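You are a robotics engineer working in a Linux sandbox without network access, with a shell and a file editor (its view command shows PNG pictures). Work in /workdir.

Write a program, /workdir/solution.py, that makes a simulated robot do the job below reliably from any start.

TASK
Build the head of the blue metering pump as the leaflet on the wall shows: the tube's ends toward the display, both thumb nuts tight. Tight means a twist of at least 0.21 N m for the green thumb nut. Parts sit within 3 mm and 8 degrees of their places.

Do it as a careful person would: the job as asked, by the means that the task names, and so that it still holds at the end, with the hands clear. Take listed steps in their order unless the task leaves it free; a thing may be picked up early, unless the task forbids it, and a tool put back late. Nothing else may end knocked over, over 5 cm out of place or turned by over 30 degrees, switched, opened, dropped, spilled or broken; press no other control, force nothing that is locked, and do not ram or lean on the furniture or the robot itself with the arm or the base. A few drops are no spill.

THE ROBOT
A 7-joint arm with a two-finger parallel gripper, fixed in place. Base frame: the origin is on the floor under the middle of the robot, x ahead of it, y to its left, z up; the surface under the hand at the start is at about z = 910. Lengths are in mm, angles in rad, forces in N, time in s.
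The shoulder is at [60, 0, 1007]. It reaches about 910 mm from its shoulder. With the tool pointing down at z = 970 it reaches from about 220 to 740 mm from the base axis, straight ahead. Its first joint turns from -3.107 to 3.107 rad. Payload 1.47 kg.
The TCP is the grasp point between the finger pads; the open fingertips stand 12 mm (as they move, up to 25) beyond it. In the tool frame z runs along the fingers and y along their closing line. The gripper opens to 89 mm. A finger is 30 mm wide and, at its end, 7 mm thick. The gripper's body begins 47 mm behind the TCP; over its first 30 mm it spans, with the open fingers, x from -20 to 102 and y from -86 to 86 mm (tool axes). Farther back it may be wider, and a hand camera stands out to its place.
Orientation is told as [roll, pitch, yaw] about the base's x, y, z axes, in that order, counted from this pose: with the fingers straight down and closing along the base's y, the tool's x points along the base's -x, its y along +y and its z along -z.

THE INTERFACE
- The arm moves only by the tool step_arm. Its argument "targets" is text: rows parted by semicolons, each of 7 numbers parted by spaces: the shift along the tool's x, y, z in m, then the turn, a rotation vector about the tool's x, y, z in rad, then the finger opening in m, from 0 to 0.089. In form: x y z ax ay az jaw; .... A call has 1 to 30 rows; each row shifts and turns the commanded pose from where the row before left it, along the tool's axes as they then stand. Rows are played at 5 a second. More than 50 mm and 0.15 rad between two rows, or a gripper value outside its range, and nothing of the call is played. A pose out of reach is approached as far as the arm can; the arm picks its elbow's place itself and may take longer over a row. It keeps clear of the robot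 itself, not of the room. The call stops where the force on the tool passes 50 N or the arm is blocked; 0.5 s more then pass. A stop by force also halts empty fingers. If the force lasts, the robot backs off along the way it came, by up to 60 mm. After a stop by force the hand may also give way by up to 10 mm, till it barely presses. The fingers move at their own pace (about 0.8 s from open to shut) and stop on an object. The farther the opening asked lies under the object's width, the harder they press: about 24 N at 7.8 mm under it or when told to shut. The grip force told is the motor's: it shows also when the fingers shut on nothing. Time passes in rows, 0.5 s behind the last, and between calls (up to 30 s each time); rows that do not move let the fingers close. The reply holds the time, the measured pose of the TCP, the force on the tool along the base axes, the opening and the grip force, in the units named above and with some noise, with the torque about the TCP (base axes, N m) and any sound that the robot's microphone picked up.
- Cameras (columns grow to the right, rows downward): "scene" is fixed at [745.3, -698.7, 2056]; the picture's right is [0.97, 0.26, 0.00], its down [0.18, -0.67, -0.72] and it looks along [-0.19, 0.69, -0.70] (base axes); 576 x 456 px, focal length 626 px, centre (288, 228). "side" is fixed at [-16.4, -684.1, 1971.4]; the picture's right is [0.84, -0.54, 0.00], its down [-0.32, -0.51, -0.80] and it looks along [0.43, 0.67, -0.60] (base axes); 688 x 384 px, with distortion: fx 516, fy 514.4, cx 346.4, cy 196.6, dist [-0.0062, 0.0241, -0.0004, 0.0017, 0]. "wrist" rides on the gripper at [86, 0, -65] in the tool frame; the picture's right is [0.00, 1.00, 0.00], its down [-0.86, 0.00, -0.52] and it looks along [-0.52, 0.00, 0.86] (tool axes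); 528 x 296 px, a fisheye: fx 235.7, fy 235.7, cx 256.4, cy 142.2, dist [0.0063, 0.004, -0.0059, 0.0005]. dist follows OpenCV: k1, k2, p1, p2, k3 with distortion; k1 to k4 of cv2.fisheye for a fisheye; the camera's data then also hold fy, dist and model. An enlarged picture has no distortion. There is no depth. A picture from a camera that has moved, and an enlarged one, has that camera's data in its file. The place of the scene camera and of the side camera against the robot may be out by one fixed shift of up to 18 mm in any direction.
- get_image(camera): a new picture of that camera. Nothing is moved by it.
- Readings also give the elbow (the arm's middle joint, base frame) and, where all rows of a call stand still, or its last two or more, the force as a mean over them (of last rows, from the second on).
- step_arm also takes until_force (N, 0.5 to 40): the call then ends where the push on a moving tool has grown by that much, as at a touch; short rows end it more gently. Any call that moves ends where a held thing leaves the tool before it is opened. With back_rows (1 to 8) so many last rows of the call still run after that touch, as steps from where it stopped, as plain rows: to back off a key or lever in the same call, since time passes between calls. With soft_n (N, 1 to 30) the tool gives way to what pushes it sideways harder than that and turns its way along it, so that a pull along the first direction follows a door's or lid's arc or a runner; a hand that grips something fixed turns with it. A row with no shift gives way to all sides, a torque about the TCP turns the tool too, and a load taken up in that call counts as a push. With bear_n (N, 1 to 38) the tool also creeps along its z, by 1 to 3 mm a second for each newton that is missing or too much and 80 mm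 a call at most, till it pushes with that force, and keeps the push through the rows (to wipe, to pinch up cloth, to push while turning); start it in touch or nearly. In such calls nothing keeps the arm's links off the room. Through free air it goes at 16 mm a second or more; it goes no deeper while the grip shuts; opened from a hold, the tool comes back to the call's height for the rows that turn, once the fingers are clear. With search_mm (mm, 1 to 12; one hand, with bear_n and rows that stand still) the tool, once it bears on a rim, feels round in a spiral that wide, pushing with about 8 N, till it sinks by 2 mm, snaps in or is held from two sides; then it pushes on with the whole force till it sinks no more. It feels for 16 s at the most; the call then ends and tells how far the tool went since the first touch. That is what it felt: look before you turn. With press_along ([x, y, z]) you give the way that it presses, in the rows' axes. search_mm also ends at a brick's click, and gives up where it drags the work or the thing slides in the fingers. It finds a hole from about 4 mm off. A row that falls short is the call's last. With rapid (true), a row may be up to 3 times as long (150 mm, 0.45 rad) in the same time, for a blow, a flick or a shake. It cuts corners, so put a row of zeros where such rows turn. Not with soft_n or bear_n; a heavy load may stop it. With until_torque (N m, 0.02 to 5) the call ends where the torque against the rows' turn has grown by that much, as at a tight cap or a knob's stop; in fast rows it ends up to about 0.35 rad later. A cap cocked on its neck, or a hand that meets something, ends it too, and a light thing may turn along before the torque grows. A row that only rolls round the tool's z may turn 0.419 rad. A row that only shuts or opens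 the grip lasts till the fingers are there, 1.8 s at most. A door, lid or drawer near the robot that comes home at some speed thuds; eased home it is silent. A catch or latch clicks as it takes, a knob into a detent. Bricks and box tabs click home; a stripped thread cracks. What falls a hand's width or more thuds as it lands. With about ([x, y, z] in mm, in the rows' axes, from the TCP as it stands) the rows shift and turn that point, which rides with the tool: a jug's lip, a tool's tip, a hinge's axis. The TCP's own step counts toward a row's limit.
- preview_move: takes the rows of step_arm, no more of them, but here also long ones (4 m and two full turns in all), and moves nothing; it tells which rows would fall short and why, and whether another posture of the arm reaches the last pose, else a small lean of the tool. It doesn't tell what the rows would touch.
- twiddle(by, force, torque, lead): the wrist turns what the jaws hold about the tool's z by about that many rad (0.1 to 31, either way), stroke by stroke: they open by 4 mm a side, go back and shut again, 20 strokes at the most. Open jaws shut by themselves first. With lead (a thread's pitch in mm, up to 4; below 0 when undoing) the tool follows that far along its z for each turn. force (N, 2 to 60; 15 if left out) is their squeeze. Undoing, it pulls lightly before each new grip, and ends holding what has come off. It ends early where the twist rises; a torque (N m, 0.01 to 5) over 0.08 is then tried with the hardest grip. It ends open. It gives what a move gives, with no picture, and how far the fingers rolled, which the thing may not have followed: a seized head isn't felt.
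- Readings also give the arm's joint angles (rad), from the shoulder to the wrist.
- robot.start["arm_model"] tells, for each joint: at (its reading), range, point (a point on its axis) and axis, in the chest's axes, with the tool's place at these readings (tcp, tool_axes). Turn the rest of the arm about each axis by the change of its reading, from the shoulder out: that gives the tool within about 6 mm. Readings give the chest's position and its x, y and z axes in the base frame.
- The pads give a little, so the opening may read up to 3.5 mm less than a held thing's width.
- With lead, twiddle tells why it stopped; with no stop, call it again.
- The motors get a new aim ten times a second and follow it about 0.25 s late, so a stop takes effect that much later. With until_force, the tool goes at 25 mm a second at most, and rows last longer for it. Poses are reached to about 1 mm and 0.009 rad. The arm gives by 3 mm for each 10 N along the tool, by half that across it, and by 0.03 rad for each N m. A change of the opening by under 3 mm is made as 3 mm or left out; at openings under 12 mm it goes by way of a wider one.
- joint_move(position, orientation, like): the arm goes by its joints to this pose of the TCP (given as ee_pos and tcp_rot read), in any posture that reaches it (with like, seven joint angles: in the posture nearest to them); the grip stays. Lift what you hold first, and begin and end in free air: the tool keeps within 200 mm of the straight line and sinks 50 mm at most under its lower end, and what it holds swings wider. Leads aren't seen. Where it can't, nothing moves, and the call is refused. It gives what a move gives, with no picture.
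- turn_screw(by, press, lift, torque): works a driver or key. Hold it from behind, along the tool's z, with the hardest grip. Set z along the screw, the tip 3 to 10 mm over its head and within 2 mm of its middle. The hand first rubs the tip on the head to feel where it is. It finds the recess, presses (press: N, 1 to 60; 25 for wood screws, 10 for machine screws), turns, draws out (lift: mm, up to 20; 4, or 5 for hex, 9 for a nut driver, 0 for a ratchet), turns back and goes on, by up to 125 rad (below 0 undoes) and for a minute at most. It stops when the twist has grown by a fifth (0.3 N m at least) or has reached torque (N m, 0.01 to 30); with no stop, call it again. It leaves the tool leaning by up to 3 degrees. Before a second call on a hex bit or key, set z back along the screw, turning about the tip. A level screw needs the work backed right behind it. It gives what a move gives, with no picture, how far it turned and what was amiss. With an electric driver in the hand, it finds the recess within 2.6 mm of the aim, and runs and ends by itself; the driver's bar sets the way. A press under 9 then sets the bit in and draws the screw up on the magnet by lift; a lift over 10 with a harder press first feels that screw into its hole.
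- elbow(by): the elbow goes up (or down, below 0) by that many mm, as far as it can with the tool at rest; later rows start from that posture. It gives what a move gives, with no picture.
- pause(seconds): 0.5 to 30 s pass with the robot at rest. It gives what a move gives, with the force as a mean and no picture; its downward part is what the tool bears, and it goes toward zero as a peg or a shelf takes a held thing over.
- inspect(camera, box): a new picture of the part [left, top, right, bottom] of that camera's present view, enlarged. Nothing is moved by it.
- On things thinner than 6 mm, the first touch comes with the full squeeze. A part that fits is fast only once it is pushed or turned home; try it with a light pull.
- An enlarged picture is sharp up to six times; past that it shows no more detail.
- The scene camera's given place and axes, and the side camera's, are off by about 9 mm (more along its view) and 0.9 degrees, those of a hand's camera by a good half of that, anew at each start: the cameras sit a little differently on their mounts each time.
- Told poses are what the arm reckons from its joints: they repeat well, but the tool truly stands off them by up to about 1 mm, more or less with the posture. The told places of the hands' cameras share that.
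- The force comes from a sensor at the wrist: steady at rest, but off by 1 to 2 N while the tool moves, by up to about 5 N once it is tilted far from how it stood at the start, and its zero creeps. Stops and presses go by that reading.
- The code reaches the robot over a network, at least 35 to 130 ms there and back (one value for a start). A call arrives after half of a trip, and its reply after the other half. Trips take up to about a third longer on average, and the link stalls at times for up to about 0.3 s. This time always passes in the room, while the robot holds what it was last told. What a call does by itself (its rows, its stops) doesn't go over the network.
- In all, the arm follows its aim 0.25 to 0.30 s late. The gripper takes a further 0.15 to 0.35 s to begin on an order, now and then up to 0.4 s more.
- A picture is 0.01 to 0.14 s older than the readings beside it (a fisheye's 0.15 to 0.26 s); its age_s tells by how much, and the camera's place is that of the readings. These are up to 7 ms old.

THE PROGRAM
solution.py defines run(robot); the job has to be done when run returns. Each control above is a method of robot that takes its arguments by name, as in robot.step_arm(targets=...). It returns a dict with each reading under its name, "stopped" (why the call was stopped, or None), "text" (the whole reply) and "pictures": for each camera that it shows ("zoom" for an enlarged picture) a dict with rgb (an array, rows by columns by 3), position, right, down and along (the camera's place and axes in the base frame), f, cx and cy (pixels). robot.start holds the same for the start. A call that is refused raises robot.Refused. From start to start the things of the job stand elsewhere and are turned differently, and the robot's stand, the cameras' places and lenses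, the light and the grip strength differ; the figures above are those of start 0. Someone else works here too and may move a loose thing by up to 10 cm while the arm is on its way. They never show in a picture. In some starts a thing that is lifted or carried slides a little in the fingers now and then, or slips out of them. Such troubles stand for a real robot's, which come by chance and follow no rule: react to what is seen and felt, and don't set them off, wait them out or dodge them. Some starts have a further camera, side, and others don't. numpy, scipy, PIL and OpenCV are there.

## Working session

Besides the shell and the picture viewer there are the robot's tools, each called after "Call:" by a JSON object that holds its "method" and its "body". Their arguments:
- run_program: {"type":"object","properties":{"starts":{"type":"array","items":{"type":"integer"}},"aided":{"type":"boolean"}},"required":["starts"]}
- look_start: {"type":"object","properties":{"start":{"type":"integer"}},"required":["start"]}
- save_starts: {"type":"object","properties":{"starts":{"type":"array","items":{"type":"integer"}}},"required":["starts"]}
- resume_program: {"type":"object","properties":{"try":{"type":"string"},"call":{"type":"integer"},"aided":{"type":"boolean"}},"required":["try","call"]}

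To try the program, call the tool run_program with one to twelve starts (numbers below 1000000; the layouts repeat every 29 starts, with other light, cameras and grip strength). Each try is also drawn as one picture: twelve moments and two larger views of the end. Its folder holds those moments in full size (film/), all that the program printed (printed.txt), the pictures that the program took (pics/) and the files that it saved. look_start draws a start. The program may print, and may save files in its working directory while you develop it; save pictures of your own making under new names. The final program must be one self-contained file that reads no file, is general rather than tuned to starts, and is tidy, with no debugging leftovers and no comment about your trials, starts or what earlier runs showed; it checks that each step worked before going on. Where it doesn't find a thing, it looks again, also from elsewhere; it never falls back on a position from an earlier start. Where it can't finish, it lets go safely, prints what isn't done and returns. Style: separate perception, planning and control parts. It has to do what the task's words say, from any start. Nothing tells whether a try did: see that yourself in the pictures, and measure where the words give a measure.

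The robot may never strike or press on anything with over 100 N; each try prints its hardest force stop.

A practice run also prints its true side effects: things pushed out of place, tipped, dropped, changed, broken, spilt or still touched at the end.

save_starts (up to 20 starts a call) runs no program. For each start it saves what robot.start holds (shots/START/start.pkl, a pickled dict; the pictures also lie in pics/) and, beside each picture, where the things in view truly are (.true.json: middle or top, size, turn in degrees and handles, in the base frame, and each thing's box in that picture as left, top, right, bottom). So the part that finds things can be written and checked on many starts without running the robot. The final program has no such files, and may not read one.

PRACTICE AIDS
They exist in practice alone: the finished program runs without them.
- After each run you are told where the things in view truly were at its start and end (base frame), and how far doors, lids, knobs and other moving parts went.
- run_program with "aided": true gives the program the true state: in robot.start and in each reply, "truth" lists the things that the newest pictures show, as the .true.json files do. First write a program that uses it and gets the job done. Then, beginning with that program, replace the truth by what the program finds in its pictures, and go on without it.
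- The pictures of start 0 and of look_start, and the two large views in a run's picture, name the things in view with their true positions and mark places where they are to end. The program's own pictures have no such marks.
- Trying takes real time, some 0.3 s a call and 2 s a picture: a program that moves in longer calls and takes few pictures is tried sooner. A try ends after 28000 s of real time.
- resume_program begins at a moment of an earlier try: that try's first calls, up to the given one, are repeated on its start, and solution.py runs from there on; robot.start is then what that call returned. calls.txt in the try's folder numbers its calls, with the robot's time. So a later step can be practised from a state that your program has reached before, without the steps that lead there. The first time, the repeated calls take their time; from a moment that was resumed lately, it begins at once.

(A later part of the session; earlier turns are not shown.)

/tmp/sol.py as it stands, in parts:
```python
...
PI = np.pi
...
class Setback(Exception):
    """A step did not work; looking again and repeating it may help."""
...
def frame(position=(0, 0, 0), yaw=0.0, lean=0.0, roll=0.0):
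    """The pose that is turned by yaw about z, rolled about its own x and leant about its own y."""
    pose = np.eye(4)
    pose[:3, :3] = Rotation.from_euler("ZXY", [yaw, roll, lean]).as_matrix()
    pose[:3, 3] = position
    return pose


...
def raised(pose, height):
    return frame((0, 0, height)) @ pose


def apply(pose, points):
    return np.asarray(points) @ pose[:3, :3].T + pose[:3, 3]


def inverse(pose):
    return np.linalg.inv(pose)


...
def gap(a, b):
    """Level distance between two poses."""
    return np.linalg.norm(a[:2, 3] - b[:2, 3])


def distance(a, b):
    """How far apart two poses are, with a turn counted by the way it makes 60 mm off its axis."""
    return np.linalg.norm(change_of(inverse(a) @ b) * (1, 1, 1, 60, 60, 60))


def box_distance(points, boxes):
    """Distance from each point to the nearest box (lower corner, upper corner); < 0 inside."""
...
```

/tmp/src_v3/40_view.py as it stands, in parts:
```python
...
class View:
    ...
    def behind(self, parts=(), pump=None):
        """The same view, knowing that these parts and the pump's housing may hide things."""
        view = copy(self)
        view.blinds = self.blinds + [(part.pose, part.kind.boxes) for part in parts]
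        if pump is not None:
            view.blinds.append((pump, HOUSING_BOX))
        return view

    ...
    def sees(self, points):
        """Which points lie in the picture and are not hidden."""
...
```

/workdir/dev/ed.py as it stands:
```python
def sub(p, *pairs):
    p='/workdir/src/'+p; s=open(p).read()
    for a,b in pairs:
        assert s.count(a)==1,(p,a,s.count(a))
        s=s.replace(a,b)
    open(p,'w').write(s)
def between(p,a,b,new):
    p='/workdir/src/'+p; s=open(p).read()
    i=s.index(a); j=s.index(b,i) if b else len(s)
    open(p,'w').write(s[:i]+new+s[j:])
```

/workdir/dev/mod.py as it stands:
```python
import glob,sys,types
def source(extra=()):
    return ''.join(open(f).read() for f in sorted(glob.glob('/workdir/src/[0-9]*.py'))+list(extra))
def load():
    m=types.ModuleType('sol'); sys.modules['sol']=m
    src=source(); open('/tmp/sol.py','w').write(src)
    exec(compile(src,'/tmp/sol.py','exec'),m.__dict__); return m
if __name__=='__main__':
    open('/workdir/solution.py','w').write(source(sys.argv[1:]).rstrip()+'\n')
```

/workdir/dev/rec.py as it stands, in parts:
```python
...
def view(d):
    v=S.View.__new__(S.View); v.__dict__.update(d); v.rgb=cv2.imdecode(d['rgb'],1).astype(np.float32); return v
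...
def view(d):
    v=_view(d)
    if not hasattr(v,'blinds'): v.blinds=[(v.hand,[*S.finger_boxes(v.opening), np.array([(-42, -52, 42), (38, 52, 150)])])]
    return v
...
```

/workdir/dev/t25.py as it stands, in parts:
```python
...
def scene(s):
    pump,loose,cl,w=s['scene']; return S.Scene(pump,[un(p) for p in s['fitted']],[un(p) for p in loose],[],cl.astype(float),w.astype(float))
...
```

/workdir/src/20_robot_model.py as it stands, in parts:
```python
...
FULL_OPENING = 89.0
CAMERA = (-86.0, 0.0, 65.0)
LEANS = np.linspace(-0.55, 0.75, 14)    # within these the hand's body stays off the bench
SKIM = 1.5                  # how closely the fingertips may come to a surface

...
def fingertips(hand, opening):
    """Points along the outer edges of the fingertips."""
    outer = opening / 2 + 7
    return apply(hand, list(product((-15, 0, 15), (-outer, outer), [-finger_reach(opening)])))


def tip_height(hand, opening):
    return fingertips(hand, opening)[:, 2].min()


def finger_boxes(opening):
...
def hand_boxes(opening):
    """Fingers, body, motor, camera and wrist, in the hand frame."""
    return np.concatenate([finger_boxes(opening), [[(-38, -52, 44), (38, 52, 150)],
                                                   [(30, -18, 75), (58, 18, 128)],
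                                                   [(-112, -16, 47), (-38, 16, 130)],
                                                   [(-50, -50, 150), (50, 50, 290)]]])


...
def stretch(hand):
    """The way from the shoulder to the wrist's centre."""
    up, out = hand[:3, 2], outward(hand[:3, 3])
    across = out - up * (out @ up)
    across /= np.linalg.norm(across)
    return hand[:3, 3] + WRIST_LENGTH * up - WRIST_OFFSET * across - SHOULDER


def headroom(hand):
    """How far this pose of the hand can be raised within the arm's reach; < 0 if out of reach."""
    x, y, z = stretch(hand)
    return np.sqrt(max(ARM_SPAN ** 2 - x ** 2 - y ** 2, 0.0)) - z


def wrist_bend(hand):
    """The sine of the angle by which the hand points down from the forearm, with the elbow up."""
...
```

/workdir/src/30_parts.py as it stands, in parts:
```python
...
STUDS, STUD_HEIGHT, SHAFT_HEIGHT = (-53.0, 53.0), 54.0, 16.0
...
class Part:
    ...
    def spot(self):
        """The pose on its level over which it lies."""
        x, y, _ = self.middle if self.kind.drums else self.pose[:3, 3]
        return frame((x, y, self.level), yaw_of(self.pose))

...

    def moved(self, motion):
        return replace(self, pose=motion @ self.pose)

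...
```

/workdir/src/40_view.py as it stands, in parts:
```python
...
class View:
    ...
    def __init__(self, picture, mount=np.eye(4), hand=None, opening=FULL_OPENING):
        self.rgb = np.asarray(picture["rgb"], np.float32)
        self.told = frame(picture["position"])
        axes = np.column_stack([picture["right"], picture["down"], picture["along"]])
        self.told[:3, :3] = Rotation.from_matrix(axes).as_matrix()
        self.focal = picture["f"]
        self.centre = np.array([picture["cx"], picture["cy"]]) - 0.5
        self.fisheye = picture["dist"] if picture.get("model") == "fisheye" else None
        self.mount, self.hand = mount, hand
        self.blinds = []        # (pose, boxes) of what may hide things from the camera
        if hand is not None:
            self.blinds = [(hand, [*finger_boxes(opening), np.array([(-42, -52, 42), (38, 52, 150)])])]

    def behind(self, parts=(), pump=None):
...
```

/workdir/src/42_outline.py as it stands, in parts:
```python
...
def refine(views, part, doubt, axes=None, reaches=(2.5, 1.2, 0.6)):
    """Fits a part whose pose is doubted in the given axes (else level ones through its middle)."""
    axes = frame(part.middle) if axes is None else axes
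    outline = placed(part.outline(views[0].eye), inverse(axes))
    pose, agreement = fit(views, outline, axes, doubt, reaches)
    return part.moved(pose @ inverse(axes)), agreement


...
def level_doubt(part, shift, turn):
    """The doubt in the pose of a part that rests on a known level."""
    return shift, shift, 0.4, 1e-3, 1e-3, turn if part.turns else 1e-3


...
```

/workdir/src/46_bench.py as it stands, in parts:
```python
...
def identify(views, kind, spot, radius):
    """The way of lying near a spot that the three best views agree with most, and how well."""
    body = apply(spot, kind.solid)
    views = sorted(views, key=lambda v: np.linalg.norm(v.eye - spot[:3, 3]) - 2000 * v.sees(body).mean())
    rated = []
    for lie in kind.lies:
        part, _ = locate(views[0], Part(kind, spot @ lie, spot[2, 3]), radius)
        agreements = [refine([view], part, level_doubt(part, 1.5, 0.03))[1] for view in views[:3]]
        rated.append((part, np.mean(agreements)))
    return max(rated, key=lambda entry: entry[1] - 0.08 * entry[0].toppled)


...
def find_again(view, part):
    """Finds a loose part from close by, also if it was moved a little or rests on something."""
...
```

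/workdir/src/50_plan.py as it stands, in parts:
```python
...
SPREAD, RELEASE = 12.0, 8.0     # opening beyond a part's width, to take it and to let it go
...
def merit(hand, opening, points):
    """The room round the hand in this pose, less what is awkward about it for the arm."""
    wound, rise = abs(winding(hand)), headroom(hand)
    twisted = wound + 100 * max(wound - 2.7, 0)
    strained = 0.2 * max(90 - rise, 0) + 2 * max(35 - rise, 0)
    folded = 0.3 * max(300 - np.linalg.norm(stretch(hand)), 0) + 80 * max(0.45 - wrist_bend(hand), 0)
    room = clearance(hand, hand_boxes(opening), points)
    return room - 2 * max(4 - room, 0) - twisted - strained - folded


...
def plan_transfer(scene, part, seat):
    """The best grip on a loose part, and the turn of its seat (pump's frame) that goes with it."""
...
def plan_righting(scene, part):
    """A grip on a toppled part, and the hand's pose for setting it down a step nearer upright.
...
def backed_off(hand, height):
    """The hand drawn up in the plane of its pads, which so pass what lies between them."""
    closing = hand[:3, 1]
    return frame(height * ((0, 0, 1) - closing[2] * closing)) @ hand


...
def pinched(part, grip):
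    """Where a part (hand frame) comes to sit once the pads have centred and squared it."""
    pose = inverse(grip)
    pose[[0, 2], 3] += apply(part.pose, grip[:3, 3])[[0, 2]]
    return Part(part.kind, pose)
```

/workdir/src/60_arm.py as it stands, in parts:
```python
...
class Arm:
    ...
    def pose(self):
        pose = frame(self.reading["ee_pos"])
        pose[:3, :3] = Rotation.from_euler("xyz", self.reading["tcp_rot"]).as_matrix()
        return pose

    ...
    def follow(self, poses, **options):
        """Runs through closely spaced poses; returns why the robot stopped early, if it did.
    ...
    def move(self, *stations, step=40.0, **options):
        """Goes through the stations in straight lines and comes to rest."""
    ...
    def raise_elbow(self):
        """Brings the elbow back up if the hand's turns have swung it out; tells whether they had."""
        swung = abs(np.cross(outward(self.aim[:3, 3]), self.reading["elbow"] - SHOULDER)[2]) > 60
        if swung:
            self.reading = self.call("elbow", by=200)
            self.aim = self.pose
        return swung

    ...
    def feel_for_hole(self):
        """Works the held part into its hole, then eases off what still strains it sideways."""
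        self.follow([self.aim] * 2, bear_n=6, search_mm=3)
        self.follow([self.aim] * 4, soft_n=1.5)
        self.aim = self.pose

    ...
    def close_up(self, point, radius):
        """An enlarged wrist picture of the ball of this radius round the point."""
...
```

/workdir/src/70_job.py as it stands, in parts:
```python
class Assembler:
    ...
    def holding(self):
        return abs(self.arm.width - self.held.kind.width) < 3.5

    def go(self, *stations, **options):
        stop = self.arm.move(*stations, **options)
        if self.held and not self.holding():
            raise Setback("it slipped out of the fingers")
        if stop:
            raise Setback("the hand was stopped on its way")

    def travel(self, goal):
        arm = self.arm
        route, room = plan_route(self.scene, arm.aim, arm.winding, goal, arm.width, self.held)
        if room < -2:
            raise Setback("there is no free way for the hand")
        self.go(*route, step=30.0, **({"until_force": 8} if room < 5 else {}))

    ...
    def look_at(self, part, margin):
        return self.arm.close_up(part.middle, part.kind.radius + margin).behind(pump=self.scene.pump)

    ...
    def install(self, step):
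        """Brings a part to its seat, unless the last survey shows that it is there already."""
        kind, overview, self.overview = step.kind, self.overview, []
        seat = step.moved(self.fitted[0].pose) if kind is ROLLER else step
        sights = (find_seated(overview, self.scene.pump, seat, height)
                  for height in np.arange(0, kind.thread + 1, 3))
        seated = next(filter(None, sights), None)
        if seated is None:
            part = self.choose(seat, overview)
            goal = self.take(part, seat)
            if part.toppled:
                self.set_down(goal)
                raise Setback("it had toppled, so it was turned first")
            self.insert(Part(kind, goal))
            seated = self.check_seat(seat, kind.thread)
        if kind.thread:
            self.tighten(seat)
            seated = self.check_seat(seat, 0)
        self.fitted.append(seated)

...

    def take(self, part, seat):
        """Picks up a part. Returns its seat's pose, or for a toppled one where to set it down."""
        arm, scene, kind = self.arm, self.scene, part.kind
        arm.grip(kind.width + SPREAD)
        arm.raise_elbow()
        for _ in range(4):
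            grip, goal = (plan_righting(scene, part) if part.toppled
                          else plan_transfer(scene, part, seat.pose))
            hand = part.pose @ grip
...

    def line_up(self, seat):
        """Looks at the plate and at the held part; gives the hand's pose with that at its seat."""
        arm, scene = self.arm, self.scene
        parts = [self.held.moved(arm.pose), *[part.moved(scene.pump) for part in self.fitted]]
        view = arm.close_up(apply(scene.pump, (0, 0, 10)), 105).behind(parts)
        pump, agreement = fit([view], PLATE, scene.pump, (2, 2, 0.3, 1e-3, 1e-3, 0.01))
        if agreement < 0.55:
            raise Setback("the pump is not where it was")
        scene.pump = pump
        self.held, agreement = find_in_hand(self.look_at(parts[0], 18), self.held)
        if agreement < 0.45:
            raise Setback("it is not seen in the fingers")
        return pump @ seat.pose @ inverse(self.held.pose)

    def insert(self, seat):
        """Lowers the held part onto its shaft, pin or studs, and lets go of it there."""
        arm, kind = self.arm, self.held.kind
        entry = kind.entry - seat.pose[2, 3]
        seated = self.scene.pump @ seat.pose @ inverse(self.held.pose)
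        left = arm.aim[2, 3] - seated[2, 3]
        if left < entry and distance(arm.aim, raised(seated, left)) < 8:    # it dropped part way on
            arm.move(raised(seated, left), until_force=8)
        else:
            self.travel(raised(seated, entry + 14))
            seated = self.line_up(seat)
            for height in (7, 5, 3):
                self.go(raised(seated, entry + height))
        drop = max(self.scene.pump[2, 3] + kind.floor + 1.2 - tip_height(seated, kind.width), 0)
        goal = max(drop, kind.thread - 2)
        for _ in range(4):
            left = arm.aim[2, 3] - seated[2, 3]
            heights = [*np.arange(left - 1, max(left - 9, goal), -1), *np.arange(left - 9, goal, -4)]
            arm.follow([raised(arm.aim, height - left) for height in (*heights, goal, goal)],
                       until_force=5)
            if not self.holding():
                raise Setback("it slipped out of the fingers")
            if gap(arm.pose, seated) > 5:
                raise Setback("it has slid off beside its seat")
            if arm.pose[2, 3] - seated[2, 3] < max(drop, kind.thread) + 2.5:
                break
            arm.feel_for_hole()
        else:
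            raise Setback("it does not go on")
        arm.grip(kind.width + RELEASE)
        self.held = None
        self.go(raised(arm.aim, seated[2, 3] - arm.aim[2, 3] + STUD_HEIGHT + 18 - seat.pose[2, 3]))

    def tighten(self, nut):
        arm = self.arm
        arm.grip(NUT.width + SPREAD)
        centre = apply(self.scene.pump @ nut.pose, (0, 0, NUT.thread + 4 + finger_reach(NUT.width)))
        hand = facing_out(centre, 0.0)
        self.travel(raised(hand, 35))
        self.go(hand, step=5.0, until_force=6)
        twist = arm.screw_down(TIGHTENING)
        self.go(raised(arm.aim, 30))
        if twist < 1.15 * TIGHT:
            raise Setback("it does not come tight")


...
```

Call:
{"method": "resume_program", "body": {"try": "033_start4", "call": 221}}

```text
start 4: the program ran to its end; ended at 456 s after 51 calls; force stops 0; side effects: none; picture: runs/039_start4/film.png
truly, at the start (base frame, mm): yellow pump rotor middle [309.0, 296.0, 924.0], turned 25.0 degrees; pump roller middle [289.0, 380.0, 919.0], turned 73.0 degrees; pump roller middle [379.0, 101.0, 919.0], turned 178.0 degrees; pump roller middle [495.0, -9.0, 919.0], turned -100.0 degrees; pump roller middle [366.0, 165.0, 919.0], turned -168.0 degrees; red tube cassette middle [398.0, 442.0, 925.0], turned 94.0 degrees; clear pump cover middle [570.0, 411.0, 931.0], turned -79.0 degrees; green thumb nut middle [584.0, 266.0, 918.0], turned -69.0 degrees; green thumb nut middle [364.0, -50.0, 918.0], turned 111.0 degrees; metering pump middle [465.0, 220.0, 971.0], turned -90.0 degrees; dirty beaker middle [530.0, -90.0, 946.0], turned -30.0 degrees
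truly, at the end (base frame, mm): yellow pump rotor middle [466.0, 220.0, 992.0], turned -89.0 degrees; pump roller middle [466.0, 198.0, 997.0], turned 78.0 degrees; pump roller middle [466.0, 242.0, 997.0], turned -152.0 degrees; pump roller middle [444.0, 220.0, 997.0], turned -96.0 degrees; pump roller middle [487.0, 221.0, 997.0], turned 138.0 degrees; red tube cassette middle [466.0, 221.0, 993.0], turned -90.0 degrees; clear pump cover middle [570.0, 411.0, 931.0], turned -79.0 degrees; green thumb nut middle [584.0, 266.0, 918.0], turned -69.0 degrees; green thumb nut middle [364.0, -50.0, 918.0], turned 111.0 degrees; metering pump middle [465.0, 220.0, 971.0], turned -90.0 degrees; cover rest middle [570.0, 411.0, 919.0], turned -79.0 degrees; medium measuring cylinder middle [700.0, 180.0, 1010.0], turned -90.0 degrees; kitchen scale tare button middle [664.0, 365.0, 929.0], slid to -0.0 (shut 0.0, open 2.0); leaflet middle [895.0, 335.0, 1285.0], turned -90.0 degrees; kitchen scale middle [750.0, 420.0, 919.0], turned -90.0 degrees; reagent bottle cap middle [850.0, 160.0, 1040.0], turned -98.0 degrees
truly, parts that move: kitchen scale tare button slides from 0 (shut) to 2 (open) mm: -0 at the start, -0 to -0 on the way, -0 at the end
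Not done: cover, thumb nut, thumb nut.
```

Call:
{"method": "resume_program", "body": {"try": "033_start13", "call": 155}}

```text
start 13: the program ran to its end; ended at 342 s after 60 calls; force stops 0; side effects: none; picture: runs/040_start13/film.png
truly, at the start (base frame, mm): yellow pump rotor middle [277.0, 109.0, 924.0], turned -106.0 degrees; pump roller middle [404.0, 76.0, 919.0], turned -127.0 degrees; pump roller middle [351.0, 282.0, 919.0], turned -109.0 degrees; pump roller middle [268.0, 240.0, 919.0], turned 165.0 degrees; pump roller middle [371.0, -18.0, 919.0], turned 8.0 degrees; red tube cassette middle [325.0, 446.0, 925.0], turned -3.0 degrees; clear pump cover middle [557.0, 433.0, 931.0], turned -82.0 degrees; green thumb nut middle [610.0, 295.0, 918.0], turned 59.0 degrees; green thumb nut middle [318.0, -30.0, 918.0], turned -39.0 degrees; metering pump middle [465.0, 220.0, 971.0], turned -90.0 degrees; dirty beaker middle [530.0, -90.0, 946.0], turned -30.0 degrees
truly, at the end (base frame, mm): yellow pump rotor middle [465.0, 220.0, 992.0], turned -90.0 degrees; pump roller middle [465.0, 242.0, 997.0], turned -130.0 degrees; pump roller middle [487.0, 220.0, 997.0], turned -165.0 degrees; pump roller middle [443.0, 220.0, 997.0], turned 165.0 degrees; pump roller middle [465.0, 199.0, 997.0], turned 71.0 degrees; red tube cassette middle [466.0, 220.0, 993.0], turned -90.0 degrees; clear pump cover middle [465.0, 219.0, 1011.0], turned 90.0 degrees; green thumb nut middle [614.0, 290.0, 918.0], turned 150.0 degrees; green thumb nut middle [318.0, -30.0, 918.0], turned -39.0 degrees; metering pump middle [465.0, 220.0, 971.0], turned -90.0 degrees; medium measuring cylinder middle [700.0, 180.0, 1010.0], turned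 -90.0 degrees; kitchen scale tare button middle [664.0, 365.0, 929.0], slid to -0.0 (shut 0.0, open 2.0); cover rest middle [557.0, 433.0, 919.0], turned -82.0 degrees; dirty beaker middle [530.0, -90.0, 946.0], turned -30.0 degrees; reagent bottle cap middle [850.0, 160.0, 1040.0], turned -98.0 degrees; leaflet middle [895.0, 335.0, 1285.0], turned -90.0 degrees
truly, parts that move: kitchen scale tare button slides from 0 (shut) to 2 (open) mm: -0 at the start, -0 to -0 on the way, -0 at the end
Not done: thumb nut, thumb nut.
```

Call:
{"method": "resume_program", "body": {"try": "033_start14", "call": 154}}

```text
start 14: the program ran to its end; ended at 345 s after 56 calls; force stops 0; side effects: none; picture: runs/041_start14/film.png
truly, at the start (base frame, mm): yellow pump rotor middle [385.0, 332.0, 924.0], turned -137.0 degrees; pump roller middle [332.0, -20.0, 919.0], turned -141.0 degrees; pump roller middle [368.0, -72.0, 919.0], turned 53.0 degrees; pump roller middle [511.0, -180.0, 919.0], turned -33.0 degrees; pump roller middle [334.0, 33.0, 919.0], turned -11.0 degrees; red tube cassette middle [331.0, 143.0, 925.0], turned 84.0 degrees; clear pump cover middle [597.0, 323.0, 931.0], turned -78.0 degrees; green thumb nut middle [752.0, 8.0, 918.0], turned 87.0 degrees; green thumb nut middle [674.0, -48.0, 918.0], turned -134.0 degrees; dirty beaker middle [580.0, -190.0, 946.0], turned -30.0 degrees
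truly, at the end (base frame, mm): yellow pump rotor middle [515.0, 120.0, 992.0], turned -90.0 degrees; pump roller middle [515.0, 142.0, 997.0], turned 162.0 degrees; pump roller middle [493.0, 120.0, 997.0], turned 50.0 degrees; pump roller middle [515.0, 98.0, 997.0], turned -89.0 degrees; pump roller middle [537.0, 120.0, 997.0], turned -15.0 degrees; red tube cassette middle [516.0, 119.0, 993.0], turned -90.0 degrees; clear pump cover middle [516.0, 119.0, 1011.0], turned 90.0 degrees; green thumb nut middle [752.0, 8.0, 918.0], turned 87.0 degrees; green thumb nut middle [674.0, -48.0, 918.0], turned -134.0 degrees; metering pump middle [515.0, 120.0, 971.0], turned -90.0 degrees; medium measuring cylinder middle [750.0, 80.0, 1010.0], turned -90.0 degrees; cover rest middle [597.0, 323.0, 919.0], turned -78.0 degrees; kitchen scale tare button middle [714.0, 265.0, 929.0], slid to -0.0 (shut 0.0, open 2.0); dirty beaker middle [580.0, -190.0, 946.0], turned -30.0 degrees; reagent bottle cap middle [900.0, 60.0, 1040.0], turned -98.0 degrees; leaflet middle [945.0, 235.0, 1285.0], turned -90.0 degrees
truly, parts that move: kitchen scale tare button slides from 0 (shut) to 2 (open) mm: -0 at the start, -0 to -0 on the way, -0 at the end; top wide drawer slides from 0 (shut) to 420 (open) mm: 0 at the start, 0 to 0 on the way, 0 at the end; middle wide drawer slides from 0 (shut) to 420 (open) mm: 0 at the start, 0 to 0 on the way, 0 at the end
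Not done: thumb nut, thumb nut.
```

```bash
cd /workdir && python3 dev/mod.py && awk 'length>100{print FILENAME": "FNR": "length": "$0}' src/*.py; python3 -m pyflakes solution.py 2>&1 | head; python3 - <<'EOF'
import ast,re,collections
s=open('/workdir/solution.py').read(); t=ast.parse(s)
names=collections.Counter(n.id for n in ast.walk(t) if isinstance(n,ast.Name) and isinstance(n.ctx,ast.Load))
names.update(n.attr for n in ast.walk(t) if isinstance(n,ast.Attribute) and isinstance(n.ctx,ast.Load))
for n in ast.walk(t):
    if isinstance(n,(ast.FunctionDef,ast.ClassDef)) and not names[n.name] and not n.name.startswith('__'): print('unused def',n.name)
    if isinstance(n,ast.Name) and isinstance(n.ctx,ast.Store) and not names[n.id] and n.id!='_': print('unused name',n.id)
    if isinstance(n,(ast.Import,ast.ImportFrom)):
        for a in n.names:
            if not names[a.asname or a.name]: print('unused import',a.name)
for f in ast.walk(t):
    if isinstance(f,ast.FunctionDef):
        used={n.id for n in ast.walk(f) if isinstance(n,ast.Name) and isinstance(n.ctx,ast.Load)}
        for a in f.args.args:
            if a.arg not in used and a.arg!='self': print('unused arg',f.name,a.arg)
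        for n in ast.walk(f):
            if isinstance(n,ast.Name) and isinstance(n.ctx,ast.Store) and n.id not in used and n.id!='_': print('unused local',f.name,n.id)
EOF
```

```text
src/40_view.py: 19: 103:             self.blinds = [(hand, [*finger_boxes(opening), np.array([(-42, -52, 42), (38, 52, 150)])])]
src/44_pump.py: 29: 101:     clear = view.behind(part.moved(guess @ frame(yaw=yaw)) for part, yaw in product(fitted, (0, PI)))
src/46_bench.py: 45: 105:     views = sorted(views, key=lambda v: np.linalg.norm(v.eye - spot[:3, 3]) - 2000 * v.sees(body).mean())
src/46_bench.py: 78: 101:             apart = all(box_distance(apply(inverse(other.pose), [part.middle]), other.kind.boxes) > 4
src/50_plan.py: 20: 103:         count = int(np.ceil(max(np.linalg.norm(shift) / step, np.linalg.norm([turn, *tip]) / 0.12, 1)))
src/50_plan.py: 67: 101:     folded = 0.3 * max(300 - np.linalg.norm(stretch(hand)), 0) + 80 * max(0.45 - wrist_bend(hand), 0)
src/50_plan.py: 81: 101:         ratings.append(merit(hand, kind.width + SPREAD, points) - penalty - 12 * hidden - 100 * sunk)
src/60_arm.py: 77: 101:         """Brings the elbow back up if the hand's turns have swung it out; tells whether they had."""
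src/70_job.py: 94: 102:         """Finds the pump, the parts and what stands in the way; each attempt looks from elsewhere."""
src/70_job.py: 115: 101:         return self.arm.close_up(part.middle, part.kind.radius + margin).behind(pump=self.scene.pump)
src/70_job.py: 229: 101:             heights = [*np.arange(left - 1, max(left - 9, goal), -1), *np.arange(left - 9, goal, -4)]
python3.13: No module named pyflakes
unused def run
```

```bash
cd /workdir/dev && cat > /tmp/p1.py <<'EOF'
from ed import *
sub('20_robot_model.py',("CAMERA = (-86.0, 0.0, 65.0)\n","CAMERA = (-86.0, 0.0, 65.0)\nPALM = np.array([(-42, -52, 42), (38, 52, 150)])\n"),
("""    return np.concatenate([finger_boxes(opening), [[(-38, -52, 44), (38, 52, 150)],
                                                   [(30, -18, 75), (58, 18, 128)],
""","""    return np.concatenate([finger_boxes(opening), [PALM,
                                                   [(30, -18, 75), (58, 18, 128)],
"""))
sub('40_view.py',("""        self.blinds = []        # (pose, boxes) of what may hide things from the camera
        if hand is not None:
            self.blinds = [(hand, [*finger_boxes(opening), np.array([(-42, -52, 42), (38, 52, 150)])])]
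""","""        # (pose, boxes) of what may hide things from the camera
        self.blinds = [] if hand is None else [(hand, [*finger_boxes(opening), PALM])]
"""))
sub('44_pump.py',("""    clear = view.behind(part.moved(guess @ frame(yaw=yaw)) for part, yaw in product(fitted, (0, PI)))
""","""    clear = view.behind(part.moved(guess @ frame(yaw=yaw)) for part in fitted for yaw in (0, PI))
"""))
sub('46_bench.py',("""    body = apply(spot, kind.solid)
    views = sorted(views, key=lambda v: np.linalg.norm(v.eye - spot[:3, 3]) - 2000 * v.sees(body).mean())
""","""    body = apply(spot, kind.solid)
    views = sorted(views, key=lambda view: np.linalg.norm(view.eye - spot[:3, 3])
                   - 2000 * view.sees(body).mean())
"""),
("""            apart = all(box_distance(apply(inverse(other.pose), [part.middle]), other.kind.boxes) > 4
                        for other in parts)
""","""            apart = all(other.distance_to(part.middle) > 4 for other in parts)
"""))
sub('30_parts.py',("""    def moved(self, motion):
""","""    def distance_to(self, point):
        return box_distance(apply(inverse(self.pose), [point]), self.kind.boxes)[0]

    def moved(self, motion):
"""))
sub('50_plan.py',("""        count = int(np.ceil(max(np.linalg.norm(shift) / step, np.linalg.norm([turn, *tip]) / 0.12, 1)))
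""","""        count = np.ceil(max(np.linalg.norm(shift) / step, np.linalg.norm([turn, *tip]) / 0.12, 1))
"""),
("""    folded = 0.3 * max(300 - np.linalg.norm(stretch(hand)), 0) + 80 * max(0.45 - wrist_bend(hand), 0)
""","""    folded = 0.3 * max(300 - np.linalg.norm(stretch(hand)), 0)
    straight = 80 * max(0.45 - wrist_bend(hand), 0)
"""),("- twisted - strained - folded\n","- twisted - strained - folded - straight\n"),
("""        ratings.append(merit(hand, kind.width + SPREAD, points) - penalty - 12 * hidden - 100 * sunk)
""","""        penalty += 12 * hidden + 100 * sunk
        ratings.append(merit(hand, kind.width + SPREAD, points) - penalty)
"""))
sub('60_arm.py',("Brings the elbow back up if the hand's turns have swung it out; tells whether they had.","Brings the elbow back up if the hand's turns have swung it out; tells if they had."))
sub('70_job.py',("Finds the pump, the parts and what stands in the way; each attempt looks from elsewhere.","Finds the pump, the parts and what is in the way; each attempt looks from elsewhere."),
("""        return self.arm.close_up(part.middle, part.kind.radius + margin).behind(pump=self.scene.pump)
""","""        view = self.arm.close_up(part.middle, part.kind.radius + margin)
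        return view.behind(pump=self.scene.pump)
"""),
("""            goal = self.take(part, seat)
""","""            grip, goal = self.reach_for(part, seat)
            self.grasp(part, grip)
"""))
between('70_job.py','    def take(self','    def line_up','''    def reach_for(self, part, seat):
        """Brings the open hand over a part and finds it again from there.

        Returns the grip and its goal: the seat's pose, or where to let go of a toppled part.
        """
        self.arm.grip(part.kind.width + SPREAD)
        self.arm.raise_elbow()
        for _ in range(4):
            grip, goal = (plan_righting(self.scene, part) if part.toppled
                          else plan_transfer(self.scene, part, seat.pose))
            hand = part.pose @ grip
            self.travel(backed_off(hand, min(part.kind.height + 30, headroom(hand) - 3)))
            found, agreement = find_again(self.look_at(part, 38), part)
            if agreement < 0.55:
                raise Setback("it is no longer where it lay")
            part.pose, part.askew = found.pose, found.askew
            if distance(hand, part.pose @ grip) < 6:
                return grip, goal
        raise Setback("it does not lie still")

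    def grasp(self, part, grip):
        """Goes down round a part, makes sure that it is between the fingers, and closes them."""
        arm, hand = self.arm, part.pose @ grip
        self.go(backed_off(hand, arm.aim[2, 3] - hand[2, 3] - 4))
        arm.move(hand, step=5.0, until_force=6)
        if arm.pose[2, 3] - hand[2, 3] > 2.5:
            self.snags.append(fingertips(arm.pose, arm.width))
            raise Setback("the fingers met something beside it")
        found, agreement = refine([self.look_at(part, 15)], part, level_doubt(part, 1.5, 0.01))
        if agreement < 0.45:
            raise Setback("it is not between the fingers")
        arm.grip(part.kind.width - 10)
        self.origin = arm.pose
        self.held = pinched(found.moved(inverse(arm.pose)), grip)
        self.scene.loose.remove(part)
        if not self.holding():
            arm.grip(part.kind.width + SPREAD)
            self.held = None
            raise Setback("the fingers did not close on it")

''')
between('70_job.py','    def insert(self','    def tighten','''    def insert(self, seat):
        """Puts the held part onto its shaft, pin or studs, and lets go of it there."""
        arm, kind = self.arm, seat.kind
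        entry = kind.entry - seat.pose[2, 3]
        seated = self.scene.pump @ seat.pose @ inverse(self.held.pose)
        left = arm.aim[2, 3] - seated[2, 3]
        if left < entry and distance(arm.aim, raised(seated, left)) < 8:    # it dropped part way on
            arm.move(raised(seated, left), until_force=8)
        else:
            self.travel(raised(seated, entry + 14))
            seated = self.line_up(seat)
            for height in (7, 5, 3):
                self.go(raised(seated, entry + height))
        self.lower(seated)
        arm.grip(kind.width + RELEASE)
        self.held = None
        self.go(raised(arm.aim, seated[2, 3] - arm.aim[2, 3] + STUD_HEIGHT + 18 - seat.pose[2, 3]))

    def lower(self, seated):
        """Slides the held part down toward this pose of the hand, as far as the fingers can go."""
        arm, kind = self.arm, self.held.kind
        short = max(self.scene.pump[2, 3] + kind.floor + 1.2 - tip_height(seated, kind.width), 0)
        end = max(short, kind.thread - 2)
        for _ in range(4):
            left = arm.aim[2, 3] - seated[2, 3]
            heights = [*np.arange(left - 1, max(left - 9, end), -1), *np.arange(left - 9, end, -4)]
            arm.follow([raised(arm.aim, height - left) for height in (*heights, end, end)],
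                       until_force=5)
            if not self.holding():
                raise Setback("it slipped out of the fingers")
            if gap(arm.pose, seated) > 5:
                raise Setback("it has slid off beside its seat")
            if arm.pose[2, 3] - seated[2, 3] < max(short, kind.thread) + 2.5:
                return
            arm.feel_for_hole()
        raise Setback("it does not go on")

''')
EOF
PYTHONPATH=. python3 /tmp/p1.py; cd ..; awk 'length>100{print FILENAME": "FNR": "length": "$0}' src/*.py; python3 dev/mod.py dev/log.py; cd dev; timeout 200 python3 t25.py 032_start29; rm -rf /tmp/src_v4; cp -r ../src /tmp/src_v4
```

```text
032_start29 rot n17 top0 r14 over82/271 1s | rot n17 top0 r14 over88/268 1s | rol n18 top0 r14 over112/262 1s | rol n27 top10 r14 over114/426 1s | rol n40 top0 r14 over61/310 1s | rol n20 top10 r14 over81/352 1s | cas n36 top0 r14 over254/553 2s | cov n17 top0 r14 over108/241 1s | thu n17 top0 r14 over98/226 1s | thu n27 top0 r14 over98/300 2s
```

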